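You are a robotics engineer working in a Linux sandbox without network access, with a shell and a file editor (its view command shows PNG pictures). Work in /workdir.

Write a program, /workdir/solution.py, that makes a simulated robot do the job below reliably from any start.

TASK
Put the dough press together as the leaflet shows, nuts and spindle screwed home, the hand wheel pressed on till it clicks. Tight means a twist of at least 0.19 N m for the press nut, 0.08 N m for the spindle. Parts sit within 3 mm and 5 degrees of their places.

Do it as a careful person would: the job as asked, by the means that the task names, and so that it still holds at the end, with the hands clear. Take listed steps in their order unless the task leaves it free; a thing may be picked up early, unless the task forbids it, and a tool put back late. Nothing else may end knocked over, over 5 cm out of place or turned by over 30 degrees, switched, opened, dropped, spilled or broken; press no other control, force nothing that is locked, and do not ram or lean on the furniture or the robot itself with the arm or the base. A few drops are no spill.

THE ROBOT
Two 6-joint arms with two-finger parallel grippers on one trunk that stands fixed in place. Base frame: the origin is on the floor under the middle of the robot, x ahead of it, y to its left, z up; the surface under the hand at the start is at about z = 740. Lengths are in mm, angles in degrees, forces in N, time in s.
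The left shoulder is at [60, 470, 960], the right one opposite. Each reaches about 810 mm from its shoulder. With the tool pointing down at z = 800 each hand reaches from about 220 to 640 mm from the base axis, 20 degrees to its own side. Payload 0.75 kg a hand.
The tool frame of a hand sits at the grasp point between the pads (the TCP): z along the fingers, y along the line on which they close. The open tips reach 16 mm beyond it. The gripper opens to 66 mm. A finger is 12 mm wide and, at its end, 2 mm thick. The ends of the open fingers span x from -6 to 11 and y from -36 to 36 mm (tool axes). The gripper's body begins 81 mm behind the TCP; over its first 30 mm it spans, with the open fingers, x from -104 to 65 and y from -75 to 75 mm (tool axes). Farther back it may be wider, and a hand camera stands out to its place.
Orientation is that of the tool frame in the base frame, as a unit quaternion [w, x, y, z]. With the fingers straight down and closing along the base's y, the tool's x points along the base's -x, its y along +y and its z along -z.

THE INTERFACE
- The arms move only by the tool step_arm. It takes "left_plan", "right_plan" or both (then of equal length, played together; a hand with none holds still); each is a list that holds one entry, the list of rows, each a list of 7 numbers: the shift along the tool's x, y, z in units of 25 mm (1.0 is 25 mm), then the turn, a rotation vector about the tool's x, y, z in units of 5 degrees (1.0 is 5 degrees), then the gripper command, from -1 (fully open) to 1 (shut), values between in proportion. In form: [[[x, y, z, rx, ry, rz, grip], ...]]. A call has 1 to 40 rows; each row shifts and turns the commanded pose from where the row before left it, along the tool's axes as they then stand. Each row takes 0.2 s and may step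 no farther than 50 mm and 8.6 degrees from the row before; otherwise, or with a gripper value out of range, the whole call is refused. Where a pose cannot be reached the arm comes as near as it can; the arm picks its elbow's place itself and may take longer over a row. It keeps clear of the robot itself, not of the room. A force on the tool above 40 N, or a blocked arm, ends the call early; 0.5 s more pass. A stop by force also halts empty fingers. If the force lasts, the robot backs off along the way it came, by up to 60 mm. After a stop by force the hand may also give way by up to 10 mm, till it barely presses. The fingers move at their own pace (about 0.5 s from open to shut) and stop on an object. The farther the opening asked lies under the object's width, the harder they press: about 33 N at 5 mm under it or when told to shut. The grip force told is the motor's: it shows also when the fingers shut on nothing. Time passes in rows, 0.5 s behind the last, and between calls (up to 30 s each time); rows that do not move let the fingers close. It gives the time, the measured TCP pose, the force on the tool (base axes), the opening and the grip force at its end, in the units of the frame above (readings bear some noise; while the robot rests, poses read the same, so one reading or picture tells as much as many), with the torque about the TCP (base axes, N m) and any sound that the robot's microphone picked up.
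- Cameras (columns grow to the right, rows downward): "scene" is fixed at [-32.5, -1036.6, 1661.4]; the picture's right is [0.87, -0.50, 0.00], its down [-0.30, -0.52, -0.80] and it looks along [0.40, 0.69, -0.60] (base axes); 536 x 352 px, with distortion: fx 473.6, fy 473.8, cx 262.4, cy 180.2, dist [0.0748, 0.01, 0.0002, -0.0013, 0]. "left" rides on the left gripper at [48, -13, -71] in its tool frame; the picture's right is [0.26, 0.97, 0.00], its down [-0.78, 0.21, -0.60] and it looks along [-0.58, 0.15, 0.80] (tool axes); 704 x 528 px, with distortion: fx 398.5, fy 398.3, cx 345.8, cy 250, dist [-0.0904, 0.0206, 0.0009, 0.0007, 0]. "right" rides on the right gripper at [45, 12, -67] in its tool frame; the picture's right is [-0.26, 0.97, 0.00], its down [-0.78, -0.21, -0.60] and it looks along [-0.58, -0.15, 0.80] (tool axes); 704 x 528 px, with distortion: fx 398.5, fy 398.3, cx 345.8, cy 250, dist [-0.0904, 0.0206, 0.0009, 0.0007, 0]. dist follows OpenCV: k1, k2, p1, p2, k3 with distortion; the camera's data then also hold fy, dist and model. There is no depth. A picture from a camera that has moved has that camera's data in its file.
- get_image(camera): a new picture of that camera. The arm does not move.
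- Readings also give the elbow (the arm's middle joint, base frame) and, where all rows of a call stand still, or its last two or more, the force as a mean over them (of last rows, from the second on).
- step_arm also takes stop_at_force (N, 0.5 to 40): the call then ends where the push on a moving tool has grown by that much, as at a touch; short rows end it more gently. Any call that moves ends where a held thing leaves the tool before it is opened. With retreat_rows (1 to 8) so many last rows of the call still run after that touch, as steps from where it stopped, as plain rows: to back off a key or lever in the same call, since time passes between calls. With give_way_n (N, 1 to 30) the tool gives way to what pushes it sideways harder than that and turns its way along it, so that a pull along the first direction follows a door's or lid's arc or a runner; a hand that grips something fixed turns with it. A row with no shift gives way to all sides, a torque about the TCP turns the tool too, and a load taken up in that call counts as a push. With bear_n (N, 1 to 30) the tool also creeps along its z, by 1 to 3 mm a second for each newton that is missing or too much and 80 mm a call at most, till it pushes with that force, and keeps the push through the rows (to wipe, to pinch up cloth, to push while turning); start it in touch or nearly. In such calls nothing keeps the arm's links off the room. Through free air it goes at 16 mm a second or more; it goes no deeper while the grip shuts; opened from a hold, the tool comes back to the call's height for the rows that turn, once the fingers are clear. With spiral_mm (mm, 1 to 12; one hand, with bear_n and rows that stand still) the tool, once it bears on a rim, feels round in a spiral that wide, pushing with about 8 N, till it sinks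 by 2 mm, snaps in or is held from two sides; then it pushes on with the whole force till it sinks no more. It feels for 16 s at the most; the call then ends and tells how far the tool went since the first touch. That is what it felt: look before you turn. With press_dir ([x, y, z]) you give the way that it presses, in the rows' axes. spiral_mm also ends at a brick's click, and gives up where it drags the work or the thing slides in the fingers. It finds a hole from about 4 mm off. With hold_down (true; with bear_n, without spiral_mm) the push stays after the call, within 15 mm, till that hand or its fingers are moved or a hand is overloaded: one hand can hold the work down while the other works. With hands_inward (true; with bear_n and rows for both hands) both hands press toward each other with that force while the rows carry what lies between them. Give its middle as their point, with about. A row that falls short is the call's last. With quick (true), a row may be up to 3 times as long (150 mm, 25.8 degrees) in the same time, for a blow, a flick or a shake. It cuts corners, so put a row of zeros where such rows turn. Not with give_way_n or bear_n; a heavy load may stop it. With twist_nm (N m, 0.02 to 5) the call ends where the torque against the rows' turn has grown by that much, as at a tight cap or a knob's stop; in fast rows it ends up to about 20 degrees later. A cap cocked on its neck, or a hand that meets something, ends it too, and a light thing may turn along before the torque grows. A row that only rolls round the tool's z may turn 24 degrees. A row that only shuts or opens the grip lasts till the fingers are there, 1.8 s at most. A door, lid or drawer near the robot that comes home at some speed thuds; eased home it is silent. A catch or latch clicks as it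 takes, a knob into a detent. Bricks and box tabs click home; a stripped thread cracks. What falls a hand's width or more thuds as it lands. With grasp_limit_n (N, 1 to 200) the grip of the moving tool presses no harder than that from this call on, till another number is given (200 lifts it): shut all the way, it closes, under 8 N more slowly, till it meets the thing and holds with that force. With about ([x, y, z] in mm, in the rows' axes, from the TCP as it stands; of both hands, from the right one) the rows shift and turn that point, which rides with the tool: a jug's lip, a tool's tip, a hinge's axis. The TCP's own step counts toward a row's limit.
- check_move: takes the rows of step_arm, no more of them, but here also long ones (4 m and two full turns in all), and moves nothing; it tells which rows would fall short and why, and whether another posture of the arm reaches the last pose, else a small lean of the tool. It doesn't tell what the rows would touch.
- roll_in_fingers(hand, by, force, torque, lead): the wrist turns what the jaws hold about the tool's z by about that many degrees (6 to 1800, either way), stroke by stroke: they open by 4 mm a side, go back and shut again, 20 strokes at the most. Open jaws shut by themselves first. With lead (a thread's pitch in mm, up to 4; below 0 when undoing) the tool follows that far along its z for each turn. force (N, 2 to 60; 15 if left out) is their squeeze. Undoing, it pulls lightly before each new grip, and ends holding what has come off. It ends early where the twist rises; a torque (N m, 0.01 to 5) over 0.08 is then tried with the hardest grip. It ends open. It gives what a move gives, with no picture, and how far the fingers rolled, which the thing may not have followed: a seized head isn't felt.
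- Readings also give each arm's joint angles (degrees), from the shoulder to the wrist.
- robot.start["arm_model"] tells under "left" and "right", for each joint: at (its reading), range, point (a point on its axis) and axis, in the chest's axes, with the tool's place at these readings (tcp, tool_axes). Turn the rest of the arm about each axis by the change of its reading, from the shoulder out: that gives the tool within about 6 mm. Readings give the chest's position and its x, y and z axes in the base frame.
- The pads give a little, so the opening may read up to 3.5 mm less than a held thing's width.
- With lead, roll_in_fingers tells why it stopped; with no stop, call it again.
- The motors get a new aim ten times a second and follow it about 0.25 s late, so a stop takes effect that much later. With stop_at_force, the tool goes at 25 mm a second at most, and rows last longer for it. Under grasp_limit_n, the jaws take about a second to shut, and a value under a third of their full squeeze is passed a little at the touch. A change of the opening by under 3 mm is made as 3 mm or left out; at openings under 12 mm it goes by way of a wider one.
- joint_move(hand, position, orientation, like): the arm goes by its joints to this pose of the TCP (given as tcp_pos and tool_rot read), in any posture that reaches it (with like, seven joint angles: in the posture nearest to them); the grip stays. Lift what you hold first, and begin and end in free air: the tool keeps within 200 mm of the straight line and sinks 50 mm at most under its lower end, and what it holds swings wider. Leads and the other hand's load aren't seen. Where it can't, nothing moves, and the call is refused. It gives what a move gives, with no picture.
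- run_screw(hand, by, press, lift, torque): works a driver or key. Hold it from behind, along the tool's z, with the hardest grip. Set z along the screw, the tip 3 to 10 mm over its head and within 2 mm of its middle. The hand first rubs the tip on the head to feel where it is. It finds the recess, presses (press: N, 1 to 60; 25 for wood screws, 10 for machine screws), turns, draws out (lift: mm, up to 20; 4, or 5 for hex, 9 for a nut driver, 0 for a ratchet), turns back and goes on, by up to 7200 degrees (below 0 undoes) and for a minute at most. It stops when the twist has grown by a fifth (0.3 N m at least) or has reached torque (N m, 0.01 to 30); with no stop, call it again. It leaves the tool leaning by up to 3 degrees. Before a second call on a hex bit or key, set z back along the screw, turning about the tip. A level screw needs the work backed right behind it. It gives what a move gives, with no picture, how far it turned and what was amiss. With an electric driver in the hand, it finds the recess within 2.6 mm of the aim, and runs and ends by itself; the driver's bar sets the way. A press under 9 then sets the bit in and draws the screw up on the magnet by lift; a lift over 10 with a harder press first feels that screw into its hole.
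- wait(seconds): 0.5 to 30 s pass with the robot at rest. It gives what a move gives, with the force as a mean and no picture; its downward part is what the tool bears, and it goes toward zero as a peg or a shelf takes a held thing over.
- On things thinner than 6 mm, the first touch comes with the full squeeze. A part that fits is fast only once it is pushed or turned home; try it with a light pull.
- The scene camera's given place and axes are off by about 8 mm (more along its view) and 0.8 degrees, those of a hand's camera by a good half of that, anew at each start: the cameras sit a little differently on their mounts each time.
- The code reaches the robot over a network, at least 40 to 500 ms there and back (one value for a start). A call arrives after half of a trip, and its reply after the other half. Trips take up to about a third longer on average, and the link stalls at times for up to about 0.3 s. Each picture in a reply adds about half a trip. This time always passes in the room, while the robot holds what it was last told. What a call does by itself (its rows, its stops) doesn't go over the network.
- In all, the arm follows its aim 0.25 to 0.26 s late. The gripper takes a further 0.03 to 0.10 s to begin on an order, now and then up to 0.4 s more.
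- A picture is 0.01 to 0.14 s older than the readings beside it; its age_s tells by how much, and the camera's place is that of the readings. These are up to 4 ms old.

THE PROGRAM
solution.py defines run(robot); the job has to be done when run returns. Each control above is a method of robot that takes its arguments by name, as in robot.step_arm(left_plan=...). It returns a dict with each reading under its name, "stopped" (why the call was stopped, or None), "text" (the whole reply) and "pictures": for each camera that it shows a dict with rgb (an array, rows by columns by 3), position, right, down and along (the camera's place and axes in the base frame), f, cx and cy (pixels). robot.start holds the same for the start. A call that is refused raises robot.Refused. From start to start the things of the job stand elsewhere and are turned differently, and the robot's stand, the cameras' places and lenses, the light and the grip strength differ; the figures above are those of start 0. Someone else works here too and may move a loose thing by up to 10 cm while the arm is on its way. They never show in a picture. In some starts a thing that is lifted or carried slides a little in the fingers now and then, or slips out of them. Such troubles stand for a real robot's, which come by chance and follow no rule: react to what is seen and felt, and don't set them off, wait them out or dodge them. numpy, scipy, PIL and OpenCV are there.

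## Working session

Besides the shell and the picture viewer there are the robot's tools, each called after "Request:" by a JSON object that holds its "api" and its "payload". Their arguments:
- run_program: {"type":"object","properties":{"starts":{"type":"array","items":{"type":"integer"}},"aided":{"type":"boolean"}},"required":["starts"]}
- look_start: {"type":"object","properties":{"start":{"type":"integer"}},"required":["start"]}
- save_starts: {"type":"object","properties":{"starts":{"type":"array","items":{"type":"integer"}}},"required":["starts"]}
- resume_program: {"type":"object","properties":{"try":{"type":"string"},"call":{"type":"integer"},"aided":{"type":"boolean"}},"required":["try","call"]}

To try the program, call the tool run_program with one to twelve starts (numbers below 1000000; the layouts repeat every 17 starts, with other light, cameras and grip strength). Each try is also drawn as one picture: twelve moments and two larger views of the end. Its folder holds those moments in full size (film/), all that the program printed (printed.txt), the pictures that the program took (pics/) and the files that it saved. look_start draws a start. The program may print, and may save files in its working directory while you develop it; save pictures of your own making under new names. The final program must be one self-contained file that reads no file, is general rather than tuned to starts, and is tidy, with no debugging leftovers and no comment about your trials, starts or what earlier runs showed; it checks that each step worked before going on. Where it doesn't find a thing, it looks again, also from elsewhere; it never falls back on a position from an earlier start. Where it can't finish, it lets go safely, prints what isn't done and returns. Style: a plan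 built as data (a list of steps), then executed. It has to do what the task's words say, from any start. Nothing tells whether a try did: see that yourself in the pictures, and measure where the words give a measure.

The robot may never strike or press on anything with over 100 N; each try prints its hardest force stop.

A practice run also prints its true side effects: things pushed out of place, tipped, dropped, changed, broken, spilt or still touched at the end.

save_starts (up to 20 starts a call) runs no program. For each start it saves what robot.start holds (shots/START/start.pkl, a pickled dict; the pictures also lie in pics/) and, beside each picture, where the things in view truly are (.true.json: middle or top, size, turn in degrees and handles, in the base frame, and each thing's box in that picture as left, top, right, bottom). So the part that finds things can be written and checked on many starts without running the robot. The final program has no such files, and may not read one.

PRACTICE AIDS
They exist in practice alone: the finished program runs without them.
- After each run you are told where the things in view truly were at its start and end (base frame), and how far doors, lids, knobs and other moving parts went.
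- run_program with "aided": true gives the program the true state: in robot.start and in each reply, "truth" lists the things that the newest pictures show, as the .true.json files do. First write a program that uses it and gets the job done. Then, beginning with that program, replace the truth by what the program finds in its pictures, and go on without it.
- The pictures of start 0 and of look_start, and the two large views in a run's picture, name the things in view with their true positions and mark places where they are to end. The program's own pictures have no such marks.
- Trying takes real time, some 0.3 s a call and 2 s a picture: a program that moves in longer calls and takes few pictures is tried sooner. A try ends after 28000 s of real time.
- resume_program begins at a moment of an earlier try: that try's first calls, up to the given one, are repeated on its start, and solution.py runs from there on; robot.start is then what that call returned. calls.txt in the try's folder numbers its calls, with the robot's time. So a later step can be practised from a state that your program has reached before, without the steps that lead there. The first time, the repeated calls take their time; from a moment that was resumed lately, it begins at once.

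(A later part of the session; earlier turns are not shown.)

Request:
{"api": "run_program", "payload": {"starts": [17,18,19,20,21,22,23,24,25,26,27,28], "aided": true}}

```text
start 17: the program ran to its end; ended at 128 s after 89 calls; force stops 0; side effects: none; picture: runs/009_start17/film.png
truly, at the start (base frame, mm): press stand middle [506.0, -119.0, 823.0], turned -80.0 degrees; ribbon die middle [588.0, 91.0, 752.0], turned 26.0 degrees; noodle die middle [490.0, 117.0, 752.0], turned 48.0 degrees; press barrel middle [580.0, 191.0, 773.0], turned -80.0 degrees; piston middle [527.0, 284.0, 776.0], turned 67.0 degrees; yoke middle [628.0, -446.0, 754.0], turned 92.0 degrees; press nut middle [439.0, -369.0, 751.0], turned 23.0 degrees; press nut middle [450.0, -246.0, 747.0], turned -75.0 degrees; spindle middle [541.0, -306.0, 754.0], turned 165.0 degrees; hand wheel middle [542.0, -478.0, 752.0], turned -48.0 degrees; yoke tray middle [520.0, -402.0, 752.0], turned -88.0 degrees; press leaflet middle [780.0, -110.0, 873.0], turned -90.0 degrees; barrel tray middle [521.0, 186.0, 747.0], turned -92.0 degrees
truly, at the end (base frame, mm): press stand middle [506.0, -119.0, 823.0], turned -80.0 degrees; ribbon die middle [588.0, 91.0, 752.0], turned 26.0 degrees; noodle die middle [490.0, 117.0, 752.0], turned 48.0 degrees; press barrel middle [580.0, 191.0, 773.0], turned -80.0 degrees; piston middle [527.0, 284.0, 776.0], turned 67.0 degrees; yoke middle [628.0, -446.0, 754.0], turned 92.0 degrees; press nut middle [439.0, -369.0, 751.0], turned 23.0 degrees; press nut middle [450.0, -246.0, 747.0], turned -75.0 degrees; spindle middle [541.0, -306.0, 754.0], turned 165.0 degrees; hand wheel middle [542.0, -478.0, 752.0], turned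 -48.0 degrees; teal t-shirt middle [466.0, 445.0, 775.0], its own corners (two of the hem, then the upper outer ends) [[532.0, 441.0, 741.0], [474.0, 440.0, 741.0], [432.0, 539.0, 741.0], [521.0, 367.0, 746.0]], the middle of its top edge [379.0, 446.0, 748.0], 19% lying open; yoke tray middle [520.0, -402.0, 752.0], turned -88.0 degrees; barrel tray middle [521.0, 186.0, 747.0], turned -92.0 degrees; blue tea towel middle [490.0, -727.0, 761.0], its own corners [[480.0, -672.0, 741.0], [561.0, -821.0, 741.0], [509.0, -817.0, 757.0], [394.0, -617.0, 741.0]], 23% lying open; pink t-shirt middle [685.0, 454.0, 774.0], its own corners (two of the hem, then the upper outer ends) [[705.0, 500.0, 741.0], [701.0, 434.0, 741.0], [711.0, 365.0, 741.0], [649.0, 525.0, 741.0]], the middle of its top edge [693.0, 416.0, 796.0], 18% lying open

start 18: the program ran to its end; ended at 108 s after 86 calls; force stops 0; side effects: none; picture: runs/009_start18/film.png
truly, at the start (base frame, mm): press stand middle [557.0, -123.0, 823.0], turned -170.0 degrees; ribbon die middle [484.0, 176.0, 752.0], turned -179.0 degrees; noodle die middle [455.0, 79.0, 752.0], turned 140.0 degrees; press barrel middle [576.0, 197.0, 773.0], turned -31.0 degrees; piston middle [480.0, 242.0, 776.0], turned 71.0 degrees; yoke middle [629.0, -451.0, 754.0], turned 165.0 degrees; press nut middle [488.0, -371.0, 751.0], turned 66.0 degrees; press nut middle [482.0, -244.0, 747.0], turned 178.0 degrees; spindle middle [572.0, -387.0, 754.0], turned -128.0 degrees; hand wheel middle [489.0, -462.0, 752.0], turned -163.0 degrees; barrel tray middle [555.0, 157.0, 747.0], turned -90.0 degrees; yoke tray middle [560.0, -385.0, 752.0], turned -91.0 degrees
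truly, at the end (base frame, mm): press stand middle [557.0, -123.0, 823.0], turned -170.0 degrees; ribbon die middle [484.0, 176.0, 752.0], turned -179.0 degrees; noodle die middle [455.0, 79.0, 752.0], turned 140.0 degrees; press barrel middle [576.0, 197.0, 773.0], turned -31.0 degrees; piston middle [480.0, 242.0, 776.0], turned 71.0 degrees; yoke middle [629.0, -451.0, 754.0], turned 165.0 degrees; press nut middle [488.0, -371.0, 751.0], turned 66.0 degrees; press nut middle [482.0, -244.0, 747.0], turned 178.0 degrees; spindle middle [572.0, -387.0, 754.0], turned -128.0 degrees; hand wheel middle [489.0, -462.0, 752.0], turned -163.0 degrees; teal t-shirt middle [516.0, 445.0, 775.0], its own corners (two of the hem, then the upper outer ends) [[582.0, 441.0, 741.0], [524.0, 440.0, 741.0], [482.0, 539.0, 741.0], [571.0, 367.0, 746.0]], the middle of its top edge [429.0, 446.0, 748.0], 19% lying open; yoke tray middle [560.0, -385.0, 752.0], turned -91.0 degrees

start 19: the program ran to its end; ended at 110 s after 88 calls; force stops 0; side effects: none; picture: runs/009_start19/film.png
truly, at the start (base frame, mm): press stand middle [490.0, -42.0, 823.0], turned -115.0 degrees; ribbon die middle [441.0, 245.0, 752.0], turned 154.0 degrees; noodle die middle [447.0, 161.0, 752.0], turned -69.0 degrees; press barrel middle [537.0, 315.0, 773.0], turned 99.0 degrees; piston middle [448.0, 320.0, 776.0], turned -99.0 degrees; yoke middle [644.0, -286.0, 754.0], turned -101.0 degrees; press nut middle [431.0, -275.0, 751.0], turned -120.0 degrees; press nut middle [441.0, -352.0, 751.0], turned 1.0 degrees; spindle middle [479.0, -405.0, 754.0], turned 114.0 degrees; hand wheel middle [541.0, -372.0, 752.0], turned -150.0 degrees; barrel tray middle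 [546.0, 219.0, 747.0], turned -92.0 degrees; yoke tray middle [539.0, -320.0, 752.0], turned -87.0 degrees; teal t-shirt middle [516.0, 495.0, 775.0], its own corners (two of the hem, then the upper outer ends) [[582.0, 491.0, 741.0], [524.0, 490.0, 741.0], [482.0, 589.0, 741.0], [571.0, 417.0, 746.0]], the middle of its top edge [429.0, 496.0, 748.0], 19% lying open
truly, at the end (base frame, mm): press stand middle [490.0, -42.0, 823.0], turned -115.0 degrees; ribbon die middle [441.0, 245.0, 752.0], turned 154.0 degrees; noodle die middle [447.0, 161.0, 752.0], turned -69.0 degrees; press barrel middle [537.0, 315.0, 773.0], turned 99.0 degrees; piston middle [448.0, 320.0, 776.0], turned -99.0 degrees; yoke middle [644.0, -286.0, 754.0], turned -101.0 degrees; press nut middle [431.0, -275.0, 751.0], turned -120.0 degrees; press nut middle [441.0, -352.0, 751.0], turned 1.0 degrees; spindle middle [479.0, -405.0, 754.0], turned 114.0 degrees; hand wheel middle [541.0, -372.0, 752.0], turned -150.0 degrees; teal t-shirt middle [516.0, 495.0, 775.0], its own corners (two of the hem, then the upper outer ends) [[582.0, 491.0, 741.0], [524.0, 490.0, 741.0], [482.0, 589.0, 741.0], [571.0, 417.0, 746.0]], the middle of its top edge [429.0, 496.0, 748.0], 19% lying open; yoke tray middle [539.0, -320.0, 752.0], turned -87.0 degrees; barrel tray middle [546.0, 219.0, 747.0], turned -92.0 degrees; blue tea towel middle [540.0, -677.0, 761.0], its own corners [[530.0, -622.0, 741.0], [611.0, -771.0, 741.0], [559.0, -767.0, 757.0], [444.0, -567.0, 741.0]], 23% lying open

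start 20: the program ran to its end; ended at 126 s after 91 calls; force stops 0; side effects: none; picture: runs/009_start20/film.png
truly, at the start (base frame, mm): press stand middle [591.0, -7.0, 823.0], turned -129.0 degrees; ribbon die middle [463.0, 281.0, 752.0], turned -132.0 degrees; noodle die middle [473.0, 201.0, 752.0], turned -178.0 degrees; press barrel middle [542.0, 173.0, 773.0], turned -1.0 degrees; piston middle [670.0, 205.0, 776.0], turned -177.0 degrees; yoke middle [629.0, -268.0, 754.0], turned -124.0 degrees; press nut middle [467.0, -291.0, 751.0], turned 180.0 degrees; press nut middle [303.0, -198.0, 747.0], turned -73.0 degrees; spindle middle [530.0, -246.0, 754.0], turned 126.0 degrees; hand wheel middle [503.0, -368.0, 752.0], turned -135.0 degrees; yoke tray middle [560.0, -290.0, 752.0], turned -90.0 degrees
truly, at the end (base frame, mm): press stand middle [591.0, -7.0, 823.0], turned -129.0 degrees; ribbon die middle [463.0, 281.0, 752.0], turned -132.0 degrees; noodle die middle [473.0, 201.0, 752.0], turned -178.0 degrees; press barrel middle [542.0, 173.0, 773.0], turned -1.0 degrees; piston middle [670.0, 205.0, 776.0], turned -177.0 degrees; yoke middle [629.0, -268.0, 754.0], turned -124.0 degrees; press nut middle [467.0, -291.0, 751.0], turned 180.0 degrees; press nut middle [303.0, -198.0, 747.0], turned -73.0 degrees; spindle middle [530.0, -246.0, 754.0], turned 126.0 degrees; hand wheel middle [503.0, -368.0, 752.0], turned -135.0 degrees; teal t-shirt middle [516.0, 545.0, 775.0], its own corners (two of the hem, then the upper outer ends) [[582.0, 541.0, 741.0], [524.0, 540.0, 741.0], [481.0, 640.0, 741.0], [571.0, 467.0, 746.0]], the middle of its top edge [429.0, 546.0, 748.0], 19% lying open; yoke tray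 middle [560.0, -290.0, 752.0], turned -90.0 degrees; blue tea towel middle [540.0, -626.0, 761.0], its own corners [[530.0, -572.0, 741.0], [611.0, -721.0, 741.0], [559.0, -716.0, 757.0], [444.0, -517.0, 741.0]], 23% lying open; barrel tray middle [560.0, 260.0, 747.0], turned -88.0 degrees; orange dish cloth middle [285.0, -721.0, 752.0], its own corners [[243.0, -702.0, 741.0], [206.0, -744.0, 740.0], [379.0, -819.0, 741.0], [359.0, -644.0, 741.0]], 46% lying open

start 21: the program ran to its end; ended at 113 s after 90 calls; force stops 0; side effects: none; picture: runs/009_start21/film.png
truly, at the start (base frame, mm): press stand middle [511.0, -8.0, 823.0], turned -15.0 degrees; ribbon die middle [499.0, 382.0, 752.0], turned 41.0 degrees; noodle die middle [505.0, 223.0, 752.0], turned -23.0 degrees; press barrel middle [581.0, 363.0, 773.0], turned -107.0 degrees; piston middle [653.0, 230.0, 776.0], turned 73.0 degrees; yoke middle [668.0, -264.0, 754.0], turned -104.0 degrees; press nut middle [370.0, -221.0, 747.0], turned -29.0 degrees; press nut middle [480.0, -209.0, 751.0], turned 21.0 degrees; spindle middle [592.0, -266.0, 754.0], turned -35.0 degrees; hand wheel middle [493.0, -356.0, 752.0], turned 98.0 degrees; yoke tray middle [570.0, -279.0, 752.0], turned -88.0 degrees; barrel tray middle [553.0, 287.0, 747.0], turned -90.0 degrees
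truly, at the end (base frame, mm): press stand middle [511.0, -8.0, 823.0], turned -15.0 degrees; ribbon die middle [499.0, 382.0, 752.0], turned 41.0 degrees; noodle die middle [505.0, 223.0, 752.0], turned -23.0 degrees; press barrel middle [581.0, 363.0, 773.0], turned -107.0 degrees; piston middle [653.0, 230.0, 776.0], turned 73.0 degrees; yoke middle [668.0, -264.0, 754.0], turned -104.0 degrees; press nut middle [370.0, -221.0, 747.0], turned -29.0 degrees; press nut middle [480.0, -209.0, 751.0], turned 21.0 degrees; spindle middle [592.0, -266.0, 754.0], turned -35.0 degrees; hand wheel middle [493.0, -356.0, 752.0], turned 98.0 degrees; teal t-shirt middle [516.0, 545.0, 775.0], its own corners (two of the hem, then the upper outer ends) [[582.0, 541.0, 741.0], [524.0, 540.0, 741.0], [482.0, 639.0, 741.0], [571.0, 467.0, 746.0]], the middle of its top edge [429.0, 546.0, 748.0], 19% lying open; barrel tray middle [553.0, 287.0, 747.0], turned -90.0 degrees; blue tea towel middle [540.0, -627.0, 761.0], its own corners [[530.0, -572.0, 741.0], [611.0, -721.0, 741.0], [559.0, -717.0, 757.0], [444.0, -517.0, 741.0]], 23% lying open; yoke tray middle [570.0, -279.0, 752.0], turned -88.0 degrees; orange dish cloth middle [285.0, -721.0, 752.0], its own corners [[243.0, -702.0, 741.0], [205.0, -744.0, 740.0], [378.0, -819.0, 741.0], [359.0, -644.0, 741.0]], 46% lying open

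start 22: the program ran to its end; ended at 158 s after 89 calls; force stops 0; side effects: none; picture: runs/009_start22/film.png
truly, at the start (base frame, mm): press stand middle [521.0, -73.0, 823.0], turned 84.0 degrees; ribbon die middle [396.0, 276.0, 752.0], turned -12.0 degrees; noodle die middle [457.0, 144.0, 752.0], turned 31.0 degrees; press barrel middle [536.0, 306.0, 773.0], turned 70.0 degrees; piston middle [585.0, 207.0, 776.0], turned 109.0 degrees; yoke middle [602.0, -358.0, 754.0], turned 74.0 degrees; press nut middle [311.0, -209.0, 747.0], turned 116.0 degrees; press nut middle [417.0, -366.0, 751.0], turned 0.0 degrees; spindle middle [458.0, -237.0, 754.0], turned -149.0 degrees; hand wheel middle [513.0, -360.0, 752.0], turned 62.0 degrees; yoke tray middle [510.0, -340.0, 752.0], turned -90.0 degrees; barrel tray middle [494.0, 222.0, 747.0], turned -86.0 degrees
truly, at the end (base frame, mm): press stand middle [521.0, -73.0, 823.0], turned 84.0 degrees; ribbon die middle [396.0, 276.0, 752.0], turned -12.0 degrees; noodle die middle [457.0, 144.0, 752.0], turned 31.0 degrees; press barrel middle [536.0, 306.0, 773.0], turned 70.0 degrees; piston middle [585.0, 207.0, 776.0], turned 109.0 degrees; yoke middle [602.0, -358.0, 754.0], turned 74.0 degrees; press nut middle [311.0, -209.0, 747.0], turned 116.0 degrees; press nut middle [417.0, -366.0, 751.0], turned 0.0 degrees; spindle middle [458.0, -237.0, 754.0], turned -149.0 degrees; hand wheel middle [513.0, -360.0, 752.0], turned 62.0 degrees; teal t-shirt middle [466.0, 495.0, 775.0], its own corners (two of the hem, then the upper outer ends) [[532.0, 491.0, 741.0], [474.0, 490.0, 741.0], [432.0, 589.0, 741.0], [521.0, 417.0, 746.0]], the middle of its top edge [379.0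, 496.0, 748.0], 19% lying open; yoke tray middle [510.0, -340.0, 752.0], turned -90.0 degrees; barrel tray middle [494.0, 222.0, 747.0], turned -86.0 degrees; blue tea towel middle [490.0, -677.0, 761.0], its own corners [[480.0, -622.0, 741.0], [561.0, -771.0, 741.0], [509.0, -767.0, 757.0], [394.0, -567.0, 741.0]], 23% lying open

start 23: the program ran to its end; ended at 112 s after 88 calls; force stops 0; side effects: none; picture: runs/009_start23/film.png
truly, at the start (base frame, mm): press stand middle [528.0, -21.0, 823.0], turned -107.0 degrees; ribbon die middle [413.0, 307.0, 752.0], turned 153.0 degrees; noodle die middle [458.0, 222.0, 752.0], turned -39.0 degrees; press barrel middle [553.0, 363.0, 773.0], turned 14.0 degrees; piston middle [573.0, 189.0, 776.0], turned 14.0 degrees; yoke middle [580.0, -290.0, 754.0], turned -90.0 degrees; press nut middle [323.0, -135.0, 747.0], turned 44.0 degrees; press nut middle [440.0, -187.0, 751.0], turned -96.0 degrees; spindle middle [471.0, -255.0, 754.0], turned -146.0 degrees; hand wheel middle [491.0, -348.0, 752.0], turned -3.0 degrees; barrel tray middle [512.0, 269.0, 747.0], turned -93.0 degrees; yoke tray middle [510.0, -290.0, 752.0], turned -90.0 degrees
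truly, at the end (base frame, mm): press stand middle [528.0, -21.0, 823.0], turned -107.0 degrees; ribbon die middle [413.0, 307.0, 752.0], turned 153.0 degrees; noodle die middle [458.0, 222.0, 752.0], turned -39.0 degrees; press barrel middle [553.0, 363.0, 773.0], turned 14.0 degrees; piston middle [573.0, 189.0, 776.0], turned 14.0 degrees; yoke middle [580.0, -290.0, 754.0], turned -90.0 degrees; press nut middle [323.0, -135.0, 747.0], turned 44.0 degrees; press nut middle [440.0, -187.0, 751.0], turned -96.0 degrees; spindle middle [471.0, -255.0, 754.0], turned -146.0 degrees; hand wheel middle [491.0, -348.0, 752.0], turned -3.0 degrees; teal t-shirt middle [466.0, 545.0, 775.0], its own corners (two of the hem, then the upper outer ends) [[532.0, 541.0, 741.0], [474.0, 540.0, 741.0], [431.0, 640.0, 741.0], [521.0, 467.0, 746.0]], the middle of its top edge [379.0, 546.0, 748.0], 19% lying open; yoke tray middle [510.0, -290.0, 752.0], turned -90.0 degrees; barrel tray middle [512.0, 269.0, 747.0], turned -93.0 degrees; blue tea towel middle [490.0, -626.0, 761.0], its own corners [[480.0, -572.0, 741.0], [561.0, -721.0, 741.0], [509.0, -716.0, 757.0], [394.0, -517.0, 741.0]], 23% lying open; orange dish cloth middle [235.0, -721.0, 752.0], its own corners [[193.0, -702.0, 741.0], [156.0, -744.0, 740.0], [329.0, -819.0, 741.0], [309.0, -644.0, 741.0]], 46% lying open

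start 24: the program ran to its end; ended at 106 s after 87 calls; force stops 0; side effects: none; picture: runs/009_start24/film.png
truly, at the start (base frame, mm): press stand middle [406.0, 27.0, 823.0], turned -73.0 degrees; ribbon die middle [461.0, 357.0, 752.0], turned 140.0 degrees; noodle die middle [402.0, 201.0, 752.0], turned 95.0 degrees; press barrel middle [582.0, 354.0, 773.0], turned -121.0 degrees; piston middle [532.0, 220.0, 776.0], turned 108.0 degrees; yoke middle [572.0, -345.0, 754.0], turned -125.0 degrees; press nut middle [323.0, -125.0, 747.0], turned -73.0 degrees; press nut middle [334.0, -187.0, 747.0], turned 32.0 degrees; spindle middle [394.0, -385.0, 754.0], turned 1.0 degrees; hand wheel middle [481.0, -194.0, 752.0], turned -171.0 degrees; barrel tray middle [510.0, 270.0, 747.0], turned -90.0 degrees; yoke tray middle [510.0, -290.0, 752.0], turned -90.0 degrees; teal t-shirt middle [466.0, 545.0, 775.0], its own corners (two of the hem, then the upper outer ends) [[532.0, 541.0, 741.0], [474.0, 540.0, 741.0], [432.0, 639.0, 741.0], [521.0, 467.0, 746.0]], the middle of its top edge [379.0, 546.0, 748.0], 19% lying open
truly, at the end (base frame, mm): press stand middle [406.0, 27.0, 823.0], turned -73.0 degrees; ribbon die middle [461.0, 357.0, 752.0], turned 140.0 degrees; noodle die middle [402.0, 201.0, 752.0], turned 95.0 degrees; press barrel middle [582.0, 354.0, 773.0], turned -121.0 degrees; piston middle [532.0, 220.0, 776.0], turned 108.0 degrees; yoke middle [572.0, -345.0, 754.0], turned -125.0 degrees; press nut middle [323.0, -125.0, 747.0], turned -73.0 degrees; press nut middle [334.0, -187.0, 747.0], turned 32.0 degrees; spindle middle [394.0, -385.0, 754.0], turned 1.0 degrees; hand wheel middle [481.0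, -194.0, 752.0], turned -171.0 degrees; teal t-shirt middle [466.0, 545.0, 775.0], its own corners (two of the hem, then the upper outer ends) [[532.0, 541.0, 741.0], [474.0, 540.0, 741.0], [432.0, 639.0, 741.0], [521.0, 467.0, 746.0]], the middle of its top edge [379.0, 546.0, 748.0], 19% lying open; yoke tray middle [510.0, -290.0, 752.0], turned -90.0 degrees; blue tea towel middle [490.0, -627.0, 761.0], its own corners [[480.0, -572.0, 741.0], [561.0, -721.0, 741.0], [509.0, -717.0, 757.0], [394.0, -517.0, 741.0]], 23% lying open; barrel tray middle [510.0, 270.0, 747.0], turned -90.0 degrees; orange dish cloth middle [235.0, -721.0, 752.0], its own corners [[193.0, -702.0, 741.0], [155.0, -744.0, 740.0], [328.0, -819.0, 741.0], [309.0, -644.0, 741.0]], 46% lying open

start 25: the program ran to its end; ended at 135 s after 86 calls; force stops 0; side effects: none; picture: runs/009_start25/film.png
truly, at the start (base frame, mm): press stand middle [596.0, 138.0, 823.0], turned 93.0 degrees; ribbon die middle [476.0, 405.0, 752.0], turned 1.0 degrees; noodle die middle [532.0, 312.0, 752.0], turned 163.0 degrees; press barrel middle [575.0, 454.0, 773.0], turned 80.0 degrees; piston middle [662.0, 348.0, 776.0], turned 76.0 degrees; yoke middle [685.0, -168.0, 754.0], turned 103.0 degrees; press nut middle [438.0, -38.0, 747.0], turned 140.0 degrees; press nut middle [347.0, -101.0, 747.0], turned -148.0 degrees; spindle middle [545.0, -121.0, 754.0], turned 72.0 degrees; hand wheel middle [584.0, -262.0, 752.0], turned -61.0 degrees; barrel tray middle [559.0, 384.0, 747.0], turned -90.0 degrees
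truly, at the end (base frame, mm): press stand middle [596.0, 138.0, 823.0], turned 93.0 degrees; ribbon die middle [476.0, 405.0, 752.0], turned 1.0 degrees; noodle die middle [532.0, 312.0, 752.0], turned 163.0 degrees; press barrel middle [575.0, 454.0, 773.0], turned 80.0 degrees; piston middle [662.0, 348.0, 776.0], turned 76.0 degrees; yoke middle [685.0, -168.0, 754.0], turned 103.0 degrees; press nut middle [438.0, -38.0, 747.0], turned 140.0 degrees; press nut middle [347.0, -101.0, 747.0], turned -148.0 degrees; spindle middle [545.0, -121.0, 754.0], turned 72.0 degrees; hand wheel middle [584.0, -262.0, 752.0], turned -61.0 degrees; orange dish cloth middle [285.0, -621.0, 752.0], its own corners [[243.0, -602.0, 741.0], [205.0, -644.0, 740.0], [378.0, -719.0, 741.0], [359.0, -544.0, 741.0]], 46% lying open; blue tea towel middle [540.0, -527.0, 761.0], its own corners [[530.0, -472.0, 741.0], [611.0, -621.0, 741.0], [559.0, -617.0, 757.0], [444.0, -417.0, 741.0]], 23% lying open; barrel tray middle [559.0, 384.0, 747.0], turned -90.0 degrees; teal t-shirt middle [516.0, 645.0, 775.0], its own corners (two of the hem, then the upper outer ends) [[582.0, 641.0, 741.0], [524.0, 640.0, 741.0], [482.0, 739.0, 741.0], [571.0, 567.0, 746.0]], the middle of its top edge [429.0, 646.0, 748.0], 19% lying open; yoke tray middle [575.0, -202.0, 752.0], turned -89.0 degrees

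start 26: the program ran to its end; ended at 112 s after 82 calls; force stops 0; side effects: none; picture: runs/009_start26/film.png
truly, at the start (base frame, mm): press stand middle [533.0, 4.0, 823.0], turned -85.0 degrees; ribbon die middle [478.0, 379.0, 752.0], turned -170.0 degrees; noodle die middle [441.0, 252.0, 752.0], turned 141.0 degrees; press barrel middle [567.0, 298.0, 773.0], turned 101.0 degrees; piston middle [549.0, 369.0, 776.0], turned 6.0 degrees; yoke middle [634.0, -344.0, 754.0], turned 32.0 degrees; press nut middle [445.0, -187.0, 751.0], turned -8.0 degrees; press nut middle [438.0, -272.0, 751.0], turned 165.0 degrees; spindle middle [640.0, -243.0, 754.0], turned 55.0 degrees; hand wheel middle [493.0, -386.0, 752.0], turned -168.0 degrees; barrel tray middle [548.0, 280.0, 747.0], turned -95.0 degrees
truly, at the end (base frame, mm): press stand middle [533.0, 4.0, 823.0], turned -85.0 degrees; ribbon die middle [478.0, 379.0, 752.0], turned -170.0 degrees; noodle die middle [441.0, 252.0, 752.0], turned 141.0 degrees; press barrel middle [567.0, 298.0, 773.0], turned 101.0 degrees; piston middle [549.0, 369.0, 776.0], turned 6.0 degrees; yoke middle [634.0, -344.0, 754.0], turned 32.0 degrees; press nut middle [445.0, -187.0, 751.0], turned -8.0 degrees; press nut middle [438.0, -272.0, 751.0], turned 165.0 degrees; spindle middle [640.0, -243.0, 754.0], turned 55.0 degrees; hand wheel middle [493.0, -386.0, 752.0], turned -168.0 degrees; teal t-shirt middle [516.0, 545.0, 775.0], its own corners (two of the hem, then the upper outer ends) [[582.0, 541.0, 741.0], [524.0, 540.0, 741.0], [482.0, 639.0, 741.0], [571.0, 467.0, 746.0]], the middle of its top edge [429.0, 546.0, 748.0], 19% lying open; barrel tray middle [548.0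, 280.0, 747.0], turned -95.0 degrees; yoke tray middle [560.0, -290.0, 752.0], turned -90.0 degrees; blue tea towel middle [540.0, -627.0, 761.0], its own corners [[530.0, -572.0, 741.0], [611.0, -721.0, 741.0], [559.0, -717.0, 757.0], [444.0, -517.0, 741.0]], 23% lying open; orange dish cloth middle [285.0, -721.0, 752.0], its own corners [[243.0, -702.0, 741.0], [205.0, -744.0, 740.0], [378.0, -819.0, 741.0], [359.0, -644.0, 741.0]], 46% lying open

start 27: the program ran to its end; ended at 123 s after 89 calls; force stops 0; side effects: none; picture: runs/009_start27/film.png
truly, at the start (base frame, mm): press stand middle [487.0, -20.0, 823.0], turned -92.0 degrees; ribbon die middle [438.0, 271.0, 752.0], turned -96.0 degrees; noodle die middle [421.0, 194.0, 752.0], turned 50.0 degrees; press barrel middle [573.0, 214.0, 773.0], turned 98.0 degrees; piston middle [536.0, 117.0, 776.0], turned 76.0 degrees; yoke middle [586.0, -349.0, 754.0], turned -88.0 degrees; press nut middle [338.0, -177.0, 747.0], turned 24.0 degrees; press nut middle [269.0, -202.0, 747.0], turned -9.0 degrees; spindle middle [644.0, -404.0, 754.0], turned -80.0 degrees; hand wheel middle [476.0, -448.0, 752.0], turned -122.0 degrees; barrel tray middle [502.0, 213.0, 747.0], turned -96.0 degrees; yoke tray middle [516.0, -351.0, 752.0], turned -88.0 degrees
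truly, at the end (base frame, mm): press stand middle [487.0, -20.0, 823.0], turned -92.0 degrees; ribbon die middle [438.0, 271.0, 752.0], turned -96.0 degrees; noodle die middle [421.0, 194.0, 752.0], turned 50.0 degrees; press barrel middle [573.0, 214.0, 773.0], turned 98.0 degrees; piston middle [536.0, 117.0, 776.0], turned 76.0 degrees; yoke middle [586.0, -349.0, 754.0], turned -88.0 degrees; press nut middle [338.0, -177.0, 747.0], turned 24.0 degrees; press nut middle [269.0, -202.0, 747.0], turned -9.0 degrees; spindle middle [644.0, -404.0, 754.0], turned -80.0 degrees; hand wheel middle [476.0, -448.0, 752.0], turned -122.0 degrees; teal t-shirt middle [466.0, 495.0, 775.0], its own corners (two of the hem, then the upper outer ends) [[532.0, 491.0, 741.0], [474.0, 490.0, 741.0], [431.0, 590.0, 741.0], [521.0, 417.0, 746.0]], the middle of its top edge [379.0, 496.0, 748.0], 19% lying open; yoke tray middle [516.0, -351.0, 752.0], turned -88.0 degrees; barrel tray middle [502.0, 213.0, 747.0], turned -96.0 degrees; blue tea towel middle [490.0, -676.0, 761.0], its own corners [[480.0, -622.0, 741.0], [561.0, -771.0, 741.0], [509.0, -766.0, 757.0], [394.0, -567.0, 741.0]], 23% lying open

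start 28: the program ran to its end; ended at 146 s after 91 calls; force stops 0; side effects: none; picture: runs/009_start28/film.png
truly, at the start (base frame, mm): press stand middle [500.0, 56.0, 823.0], turned -75.0 degrees; ribbon die middle [435.0, 357.0, 752.0], turned 49.0 degrees; noodle die middle [427.0, 253.0, 752.0], turned 146.0 degrees; press barrel middle [535.0, 393.0, 773.0], turned -79.0 degrees; piston middle [584.0, 326.0, 776.0], turned -40.0 degrees; yoke middle [567.0, -256.0, 754.0], turned -89.0 degrees; press nut middle [394.0, -93.0, 747.0], turned 125.0 degrees; press nut middle [374.0, -233.0, 751.0], turned 125.0 degrees; spindle middle [497.0, -265.0, 754.0], turned 180.0 degrees; hand wheel middle [437.0, -312.0, 752.0], turned 42.0 degrees; barrel tray middle [496.0, 334.0, 747.0], turned -79.0 degrees; yoke tray middle [497.0, -257.0, 752.0], turned -89.0 degrees
truly, at the end (base frame, mm): press stand middle [500.0, 56.0, 823.0], turned -75.0 degrees; ribbon die middle [435.0, 357.0, 752.0], turned 49.0 degrees; noodle die middle [427.0, 253.0, 752.0], turned 146.0 degrees; press barrel middle [535.0, 393.0, 773.0], turned -79.0 degrees; piston middle [584.0, 326.0, 776.0], turned -40.0 degrees; yoke middle [567.0, -256.0, 754.0], turned -89.0 degrees; press nut middle [394.0, -93.0, 747.0], turned 125.0 degrees; press nut middle [374.0, -233.0, 751.0], turned 125.0 degrees; spindle middle [497.0, -265.0, 754.0], turned 180.0 degrees; hand wheel middle [437.0, -312.0, 752.0], turned 42.0 degrees; teal t-shirt middle [466.0, 595.0, 775.0], its own corners (two of the hem, then the upper outer ends) [[532.0, 591.0, 741.0], [474.0, 590.0, 741.0], [431.0, 690.0, 741.0], [521.0, 517.0, 746.0]], the middle of its top edge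 [379.0, 596.0, 748.0], 19% lying open; barrel tray middle [496.0, 334.0, 747.0], turned -79.0 degrees; blue tea towel middle [490.0, -576.0, 761.0], its own corners [[480.0, -522.0, 741.0], [561.0, -671.0, 741.0], [509.0, -666.0, 757.0], [394.0, -467.0, 741.0]], 23% lying open; yoke tray middle [497.0, -257.0, 752.0], turned -89.0 degrees; orange dish cloth middle [235.0, -671.0, 752.0], its own corners [[193.0, -652.0, 741.0], [156.0, -694.0, 740.0], [329.0, -769.0, 741.0], [309.0, -594.0, 741.0]], 46% lying open
```

```bash
cd /workdir; ls -la . src dev runs
```

```text
.:
total 68
drwxr-xr-x  8 agent agent  4096 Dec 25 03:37 .
drwxr-xr-x 22 root  root   4096 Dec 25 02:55 ..
drwxr-xr-x  2 agent agent  4096 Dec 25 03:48 dev
drwxr-xr-x  2 agent agent  4096 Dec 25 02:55 pics
drwxr-xr-x 27 agent agent  4096 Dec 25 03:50 runs
drwxr-xr-x 19 agent agent  4096 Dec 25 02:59 shots
-rw-r--r--  1 agent agent 31867 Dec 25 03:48 solution.py
drwxr-xr-x  2 agent agent  4096 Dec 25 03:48 src
drwxr-xr-x  3 agent agent  4096 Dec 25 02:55 start0

dev:
total 493260
drwxr-xr-x 2 agent agent      4096 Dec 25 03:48 .
drwxr-xr-x 8 agent agent      4096 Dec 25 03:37 ..
-rw-r--r-- 1 agent agent      2223 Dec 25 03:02 base.py
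-rw-r--r-- 1 agent agent      1123 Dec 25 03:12 bot2.py
-rw-r--r-- 1 agent agent      1375 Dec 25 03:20 c1.py
-rw-r--r-- 1 agent agent      1860 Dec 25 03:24 c2.py
-rw-r--r-- 1 agent agent      1572 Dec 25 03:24 c3.py
-rw-r--r-- 1 agent agent      2590 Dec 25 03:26 c4.py
-rw-r--r-- 1 agent agent 115316492 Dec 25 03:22 cal10.pkl
-rw-r--r-- 1 agent agent 116472266 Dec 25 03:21 cal13.pkl
-rw-r--r-- 1 agent agent 117551337 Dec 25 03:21 cal14.pkl
-rw-r--r-- 1 agent agent 118657322 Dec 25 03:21 cal7.pkl
-rw-r--r-- 1 agent agent      1841 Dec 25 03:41 carve.py
-rw-r--r-- 1 agent agent      1171 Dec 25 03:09 crop.py
-rw-r--r-- 1 agent agent      4103 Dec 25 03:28 d3.py
-rw-r--r-- 1 agent agent    109276 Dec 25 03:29 d_barrel.jpg
-rw-r--r-- 1 agent agent     50420 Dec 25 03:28 d_die.jpg
-rw-r--r-- 1 agent agent    101608 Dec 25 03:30 d_nut.jpg
-rw-r--r-- 1 agent agent     64802 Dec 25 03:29 d_piston.jpg
-rw-r--r-- 1 agent agent    128365 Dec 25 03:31 d_spindle.jpg
-rw-r--r-- 1 agent agent    118167 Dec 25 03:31 d_wheel.jpg
-rw-r--r-- 1 agent agent    123456 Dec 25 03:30 d_yoke.jpg
-rw-r--r-- 1 agent agent      1101 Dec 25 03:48 dbg.py
-rw-r--r-- 1 agent agent      2315 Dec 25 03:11 dims.py
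-rw-r--r-- 1 agent agent      1324 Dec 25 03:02 e2.py
-rw-r--r-- 1 agent agent      1128 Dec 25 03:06 e3.py
-rw-r--r-- 1 agent agent       919 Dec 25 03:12 e4.py
-rw-r--r-- 1 agent agent      2419 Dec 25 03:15 e5.py
-rw-r--r-- 1 agent agent      2737 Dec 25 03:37 e6.py
-rw-r--r-- 1 agent agent      2098 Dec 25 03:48 e7.py
-rw-r--r-- 1 agent agent      1713 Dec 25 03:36 f1.py
-rw-r--r-- 1 agent agent  33471962 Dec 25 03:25 fing.pkl
-rw-r--r-- 1 agent agent       442 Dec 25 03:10 g1.pkl
-rw-r--r-- 1 agent agent      1339 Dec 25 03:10 g1.py
-rw-r--r-- 1 agent agent      1294 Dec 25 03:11 g2.pkl
-rw-r--r-- 1 agent agent       649 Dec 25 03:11 g2.py
-rw-r--r-- 1 agent agent       956 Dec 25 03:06 kin.py
-rw-r--r-- 1 agent agent       760 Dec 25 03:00 layouts.py
-rw-r--r-- 1 agent agent       388 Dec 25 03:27 leaf.py
-rw-r--r-- 1 agent agent     13595 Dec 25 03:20 lib0.py
-rw-r--r-- 1 agent agent    726926 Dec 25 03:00 m_left.jpg
-rw-r--r-- 1 agent agent    725777 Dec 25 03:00 m_right.jpg
-rw-r--r-- 1 agent agent    834371 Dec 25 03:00 m_scene.jpg
-rw-r--r-- 1 agent agent       470 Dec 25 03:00 mont.py
-rw-r--r-- 1 agent agent      1338 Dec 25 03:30 o1.txt
-rw-r--r-- 1 agent agent       615 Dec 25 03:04 sheet.py
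-rw-r--r-- 1 agent agent       644 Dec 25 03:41 t1.py
-rw-r--r-- 1 agent agent    323157 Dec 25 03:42 v.jpg
-rw-r--r-- 1 agent agent    116150 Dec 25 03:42 v2.jpg
-rw-r--r-- 1 agent agent     10416 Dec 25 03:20 vis.py

runs:
total 108
drwxr-xr-x 27 agent agent 4096 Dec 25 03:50 .
drwxr-xr-x  8 agent agent 4096 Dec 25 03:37 ..
drwxr-xr-x  3 agent agent 4096 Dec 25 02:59 002_start1
drwxr-xr-x  4 agent agent 4096 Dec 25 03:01 003_start7
drwxr-xr-x  4 agent agent 4096 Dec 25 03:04 004_start7
drwxr-xr-x  4 agent agent 4096 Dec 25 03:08 005_start3
drwxr-xr-x  4 agent agent 4096 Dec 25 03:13 006_start12
drwxr-xr-x  4 agent agent 4096 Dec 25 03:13 006_start3
drwxr-xr-x  4 agent agent 4096 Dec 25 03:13 006_start7
drwxr-xr-x  4 agent agent 4096 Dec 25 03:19 007_start10
drwxr-xr-x  4 agent agent 4096 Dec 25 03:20 007_start13
drwxr-xr-x  4 agent agent 4096 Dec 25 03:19 007_start14
drwxr-xr-x  4 agent agent 4096 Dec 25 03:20 007_start7
drwxr-xr-x  4 agent agent 4096 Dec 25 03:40 008_start13
drwxr-xr-x  4 agent agent 4096 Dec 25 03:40 008_start7
drwxr-xr-x  4 agent agent 4096 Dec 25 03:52 009_start17
drwxr-xr-x  4 agent agent 4096 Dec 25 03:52 009_start18
drwxr-xr-x  4 agent agent 4096 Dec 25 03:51 009_start19
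drwxr-xr-x  4 agent agent 4096 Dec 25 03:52 009_start20
drwxr-xr-x  4 agent agent 4096 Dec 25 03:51 009_start21
drwxr-xr-x  4 agent agent 4096 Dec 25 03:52 009_start22
drwxr-xr-x  4 agent agent 4096 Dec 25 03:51 009_start23
drwxr-xr-x  4 agent agent 4096 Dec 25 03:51 009_start24
drwxr-xr-x  4 agent agent 4096 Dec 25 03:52 009_start25
drwxr-xr-x  4 agent agent 4096 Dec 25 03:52 009_start26
drwxr-xr-x  4 agent agent 4096 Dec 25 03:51 009_start27
drwxr-xr-x  4 agent agent 4096 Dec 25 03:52 009_start28

src:
total 44
drwxr-xr-x 2 agent agent 4096 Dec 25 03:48 .
drwxr-xr-x 8 agent agent 4096 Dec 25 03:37 ..
-rw-r--r-- 1 agent agent 4900 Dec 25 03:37 10_math.py
-rw-r--r-- 1 agent agent 8884 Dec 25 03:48 20_shapes.py
-rw-r--r-- 1 agent agent 7870 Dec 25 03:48 30_view.py
-rw-r--r-- 1 agent agent 7014 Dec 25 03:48 40_arm.py
```

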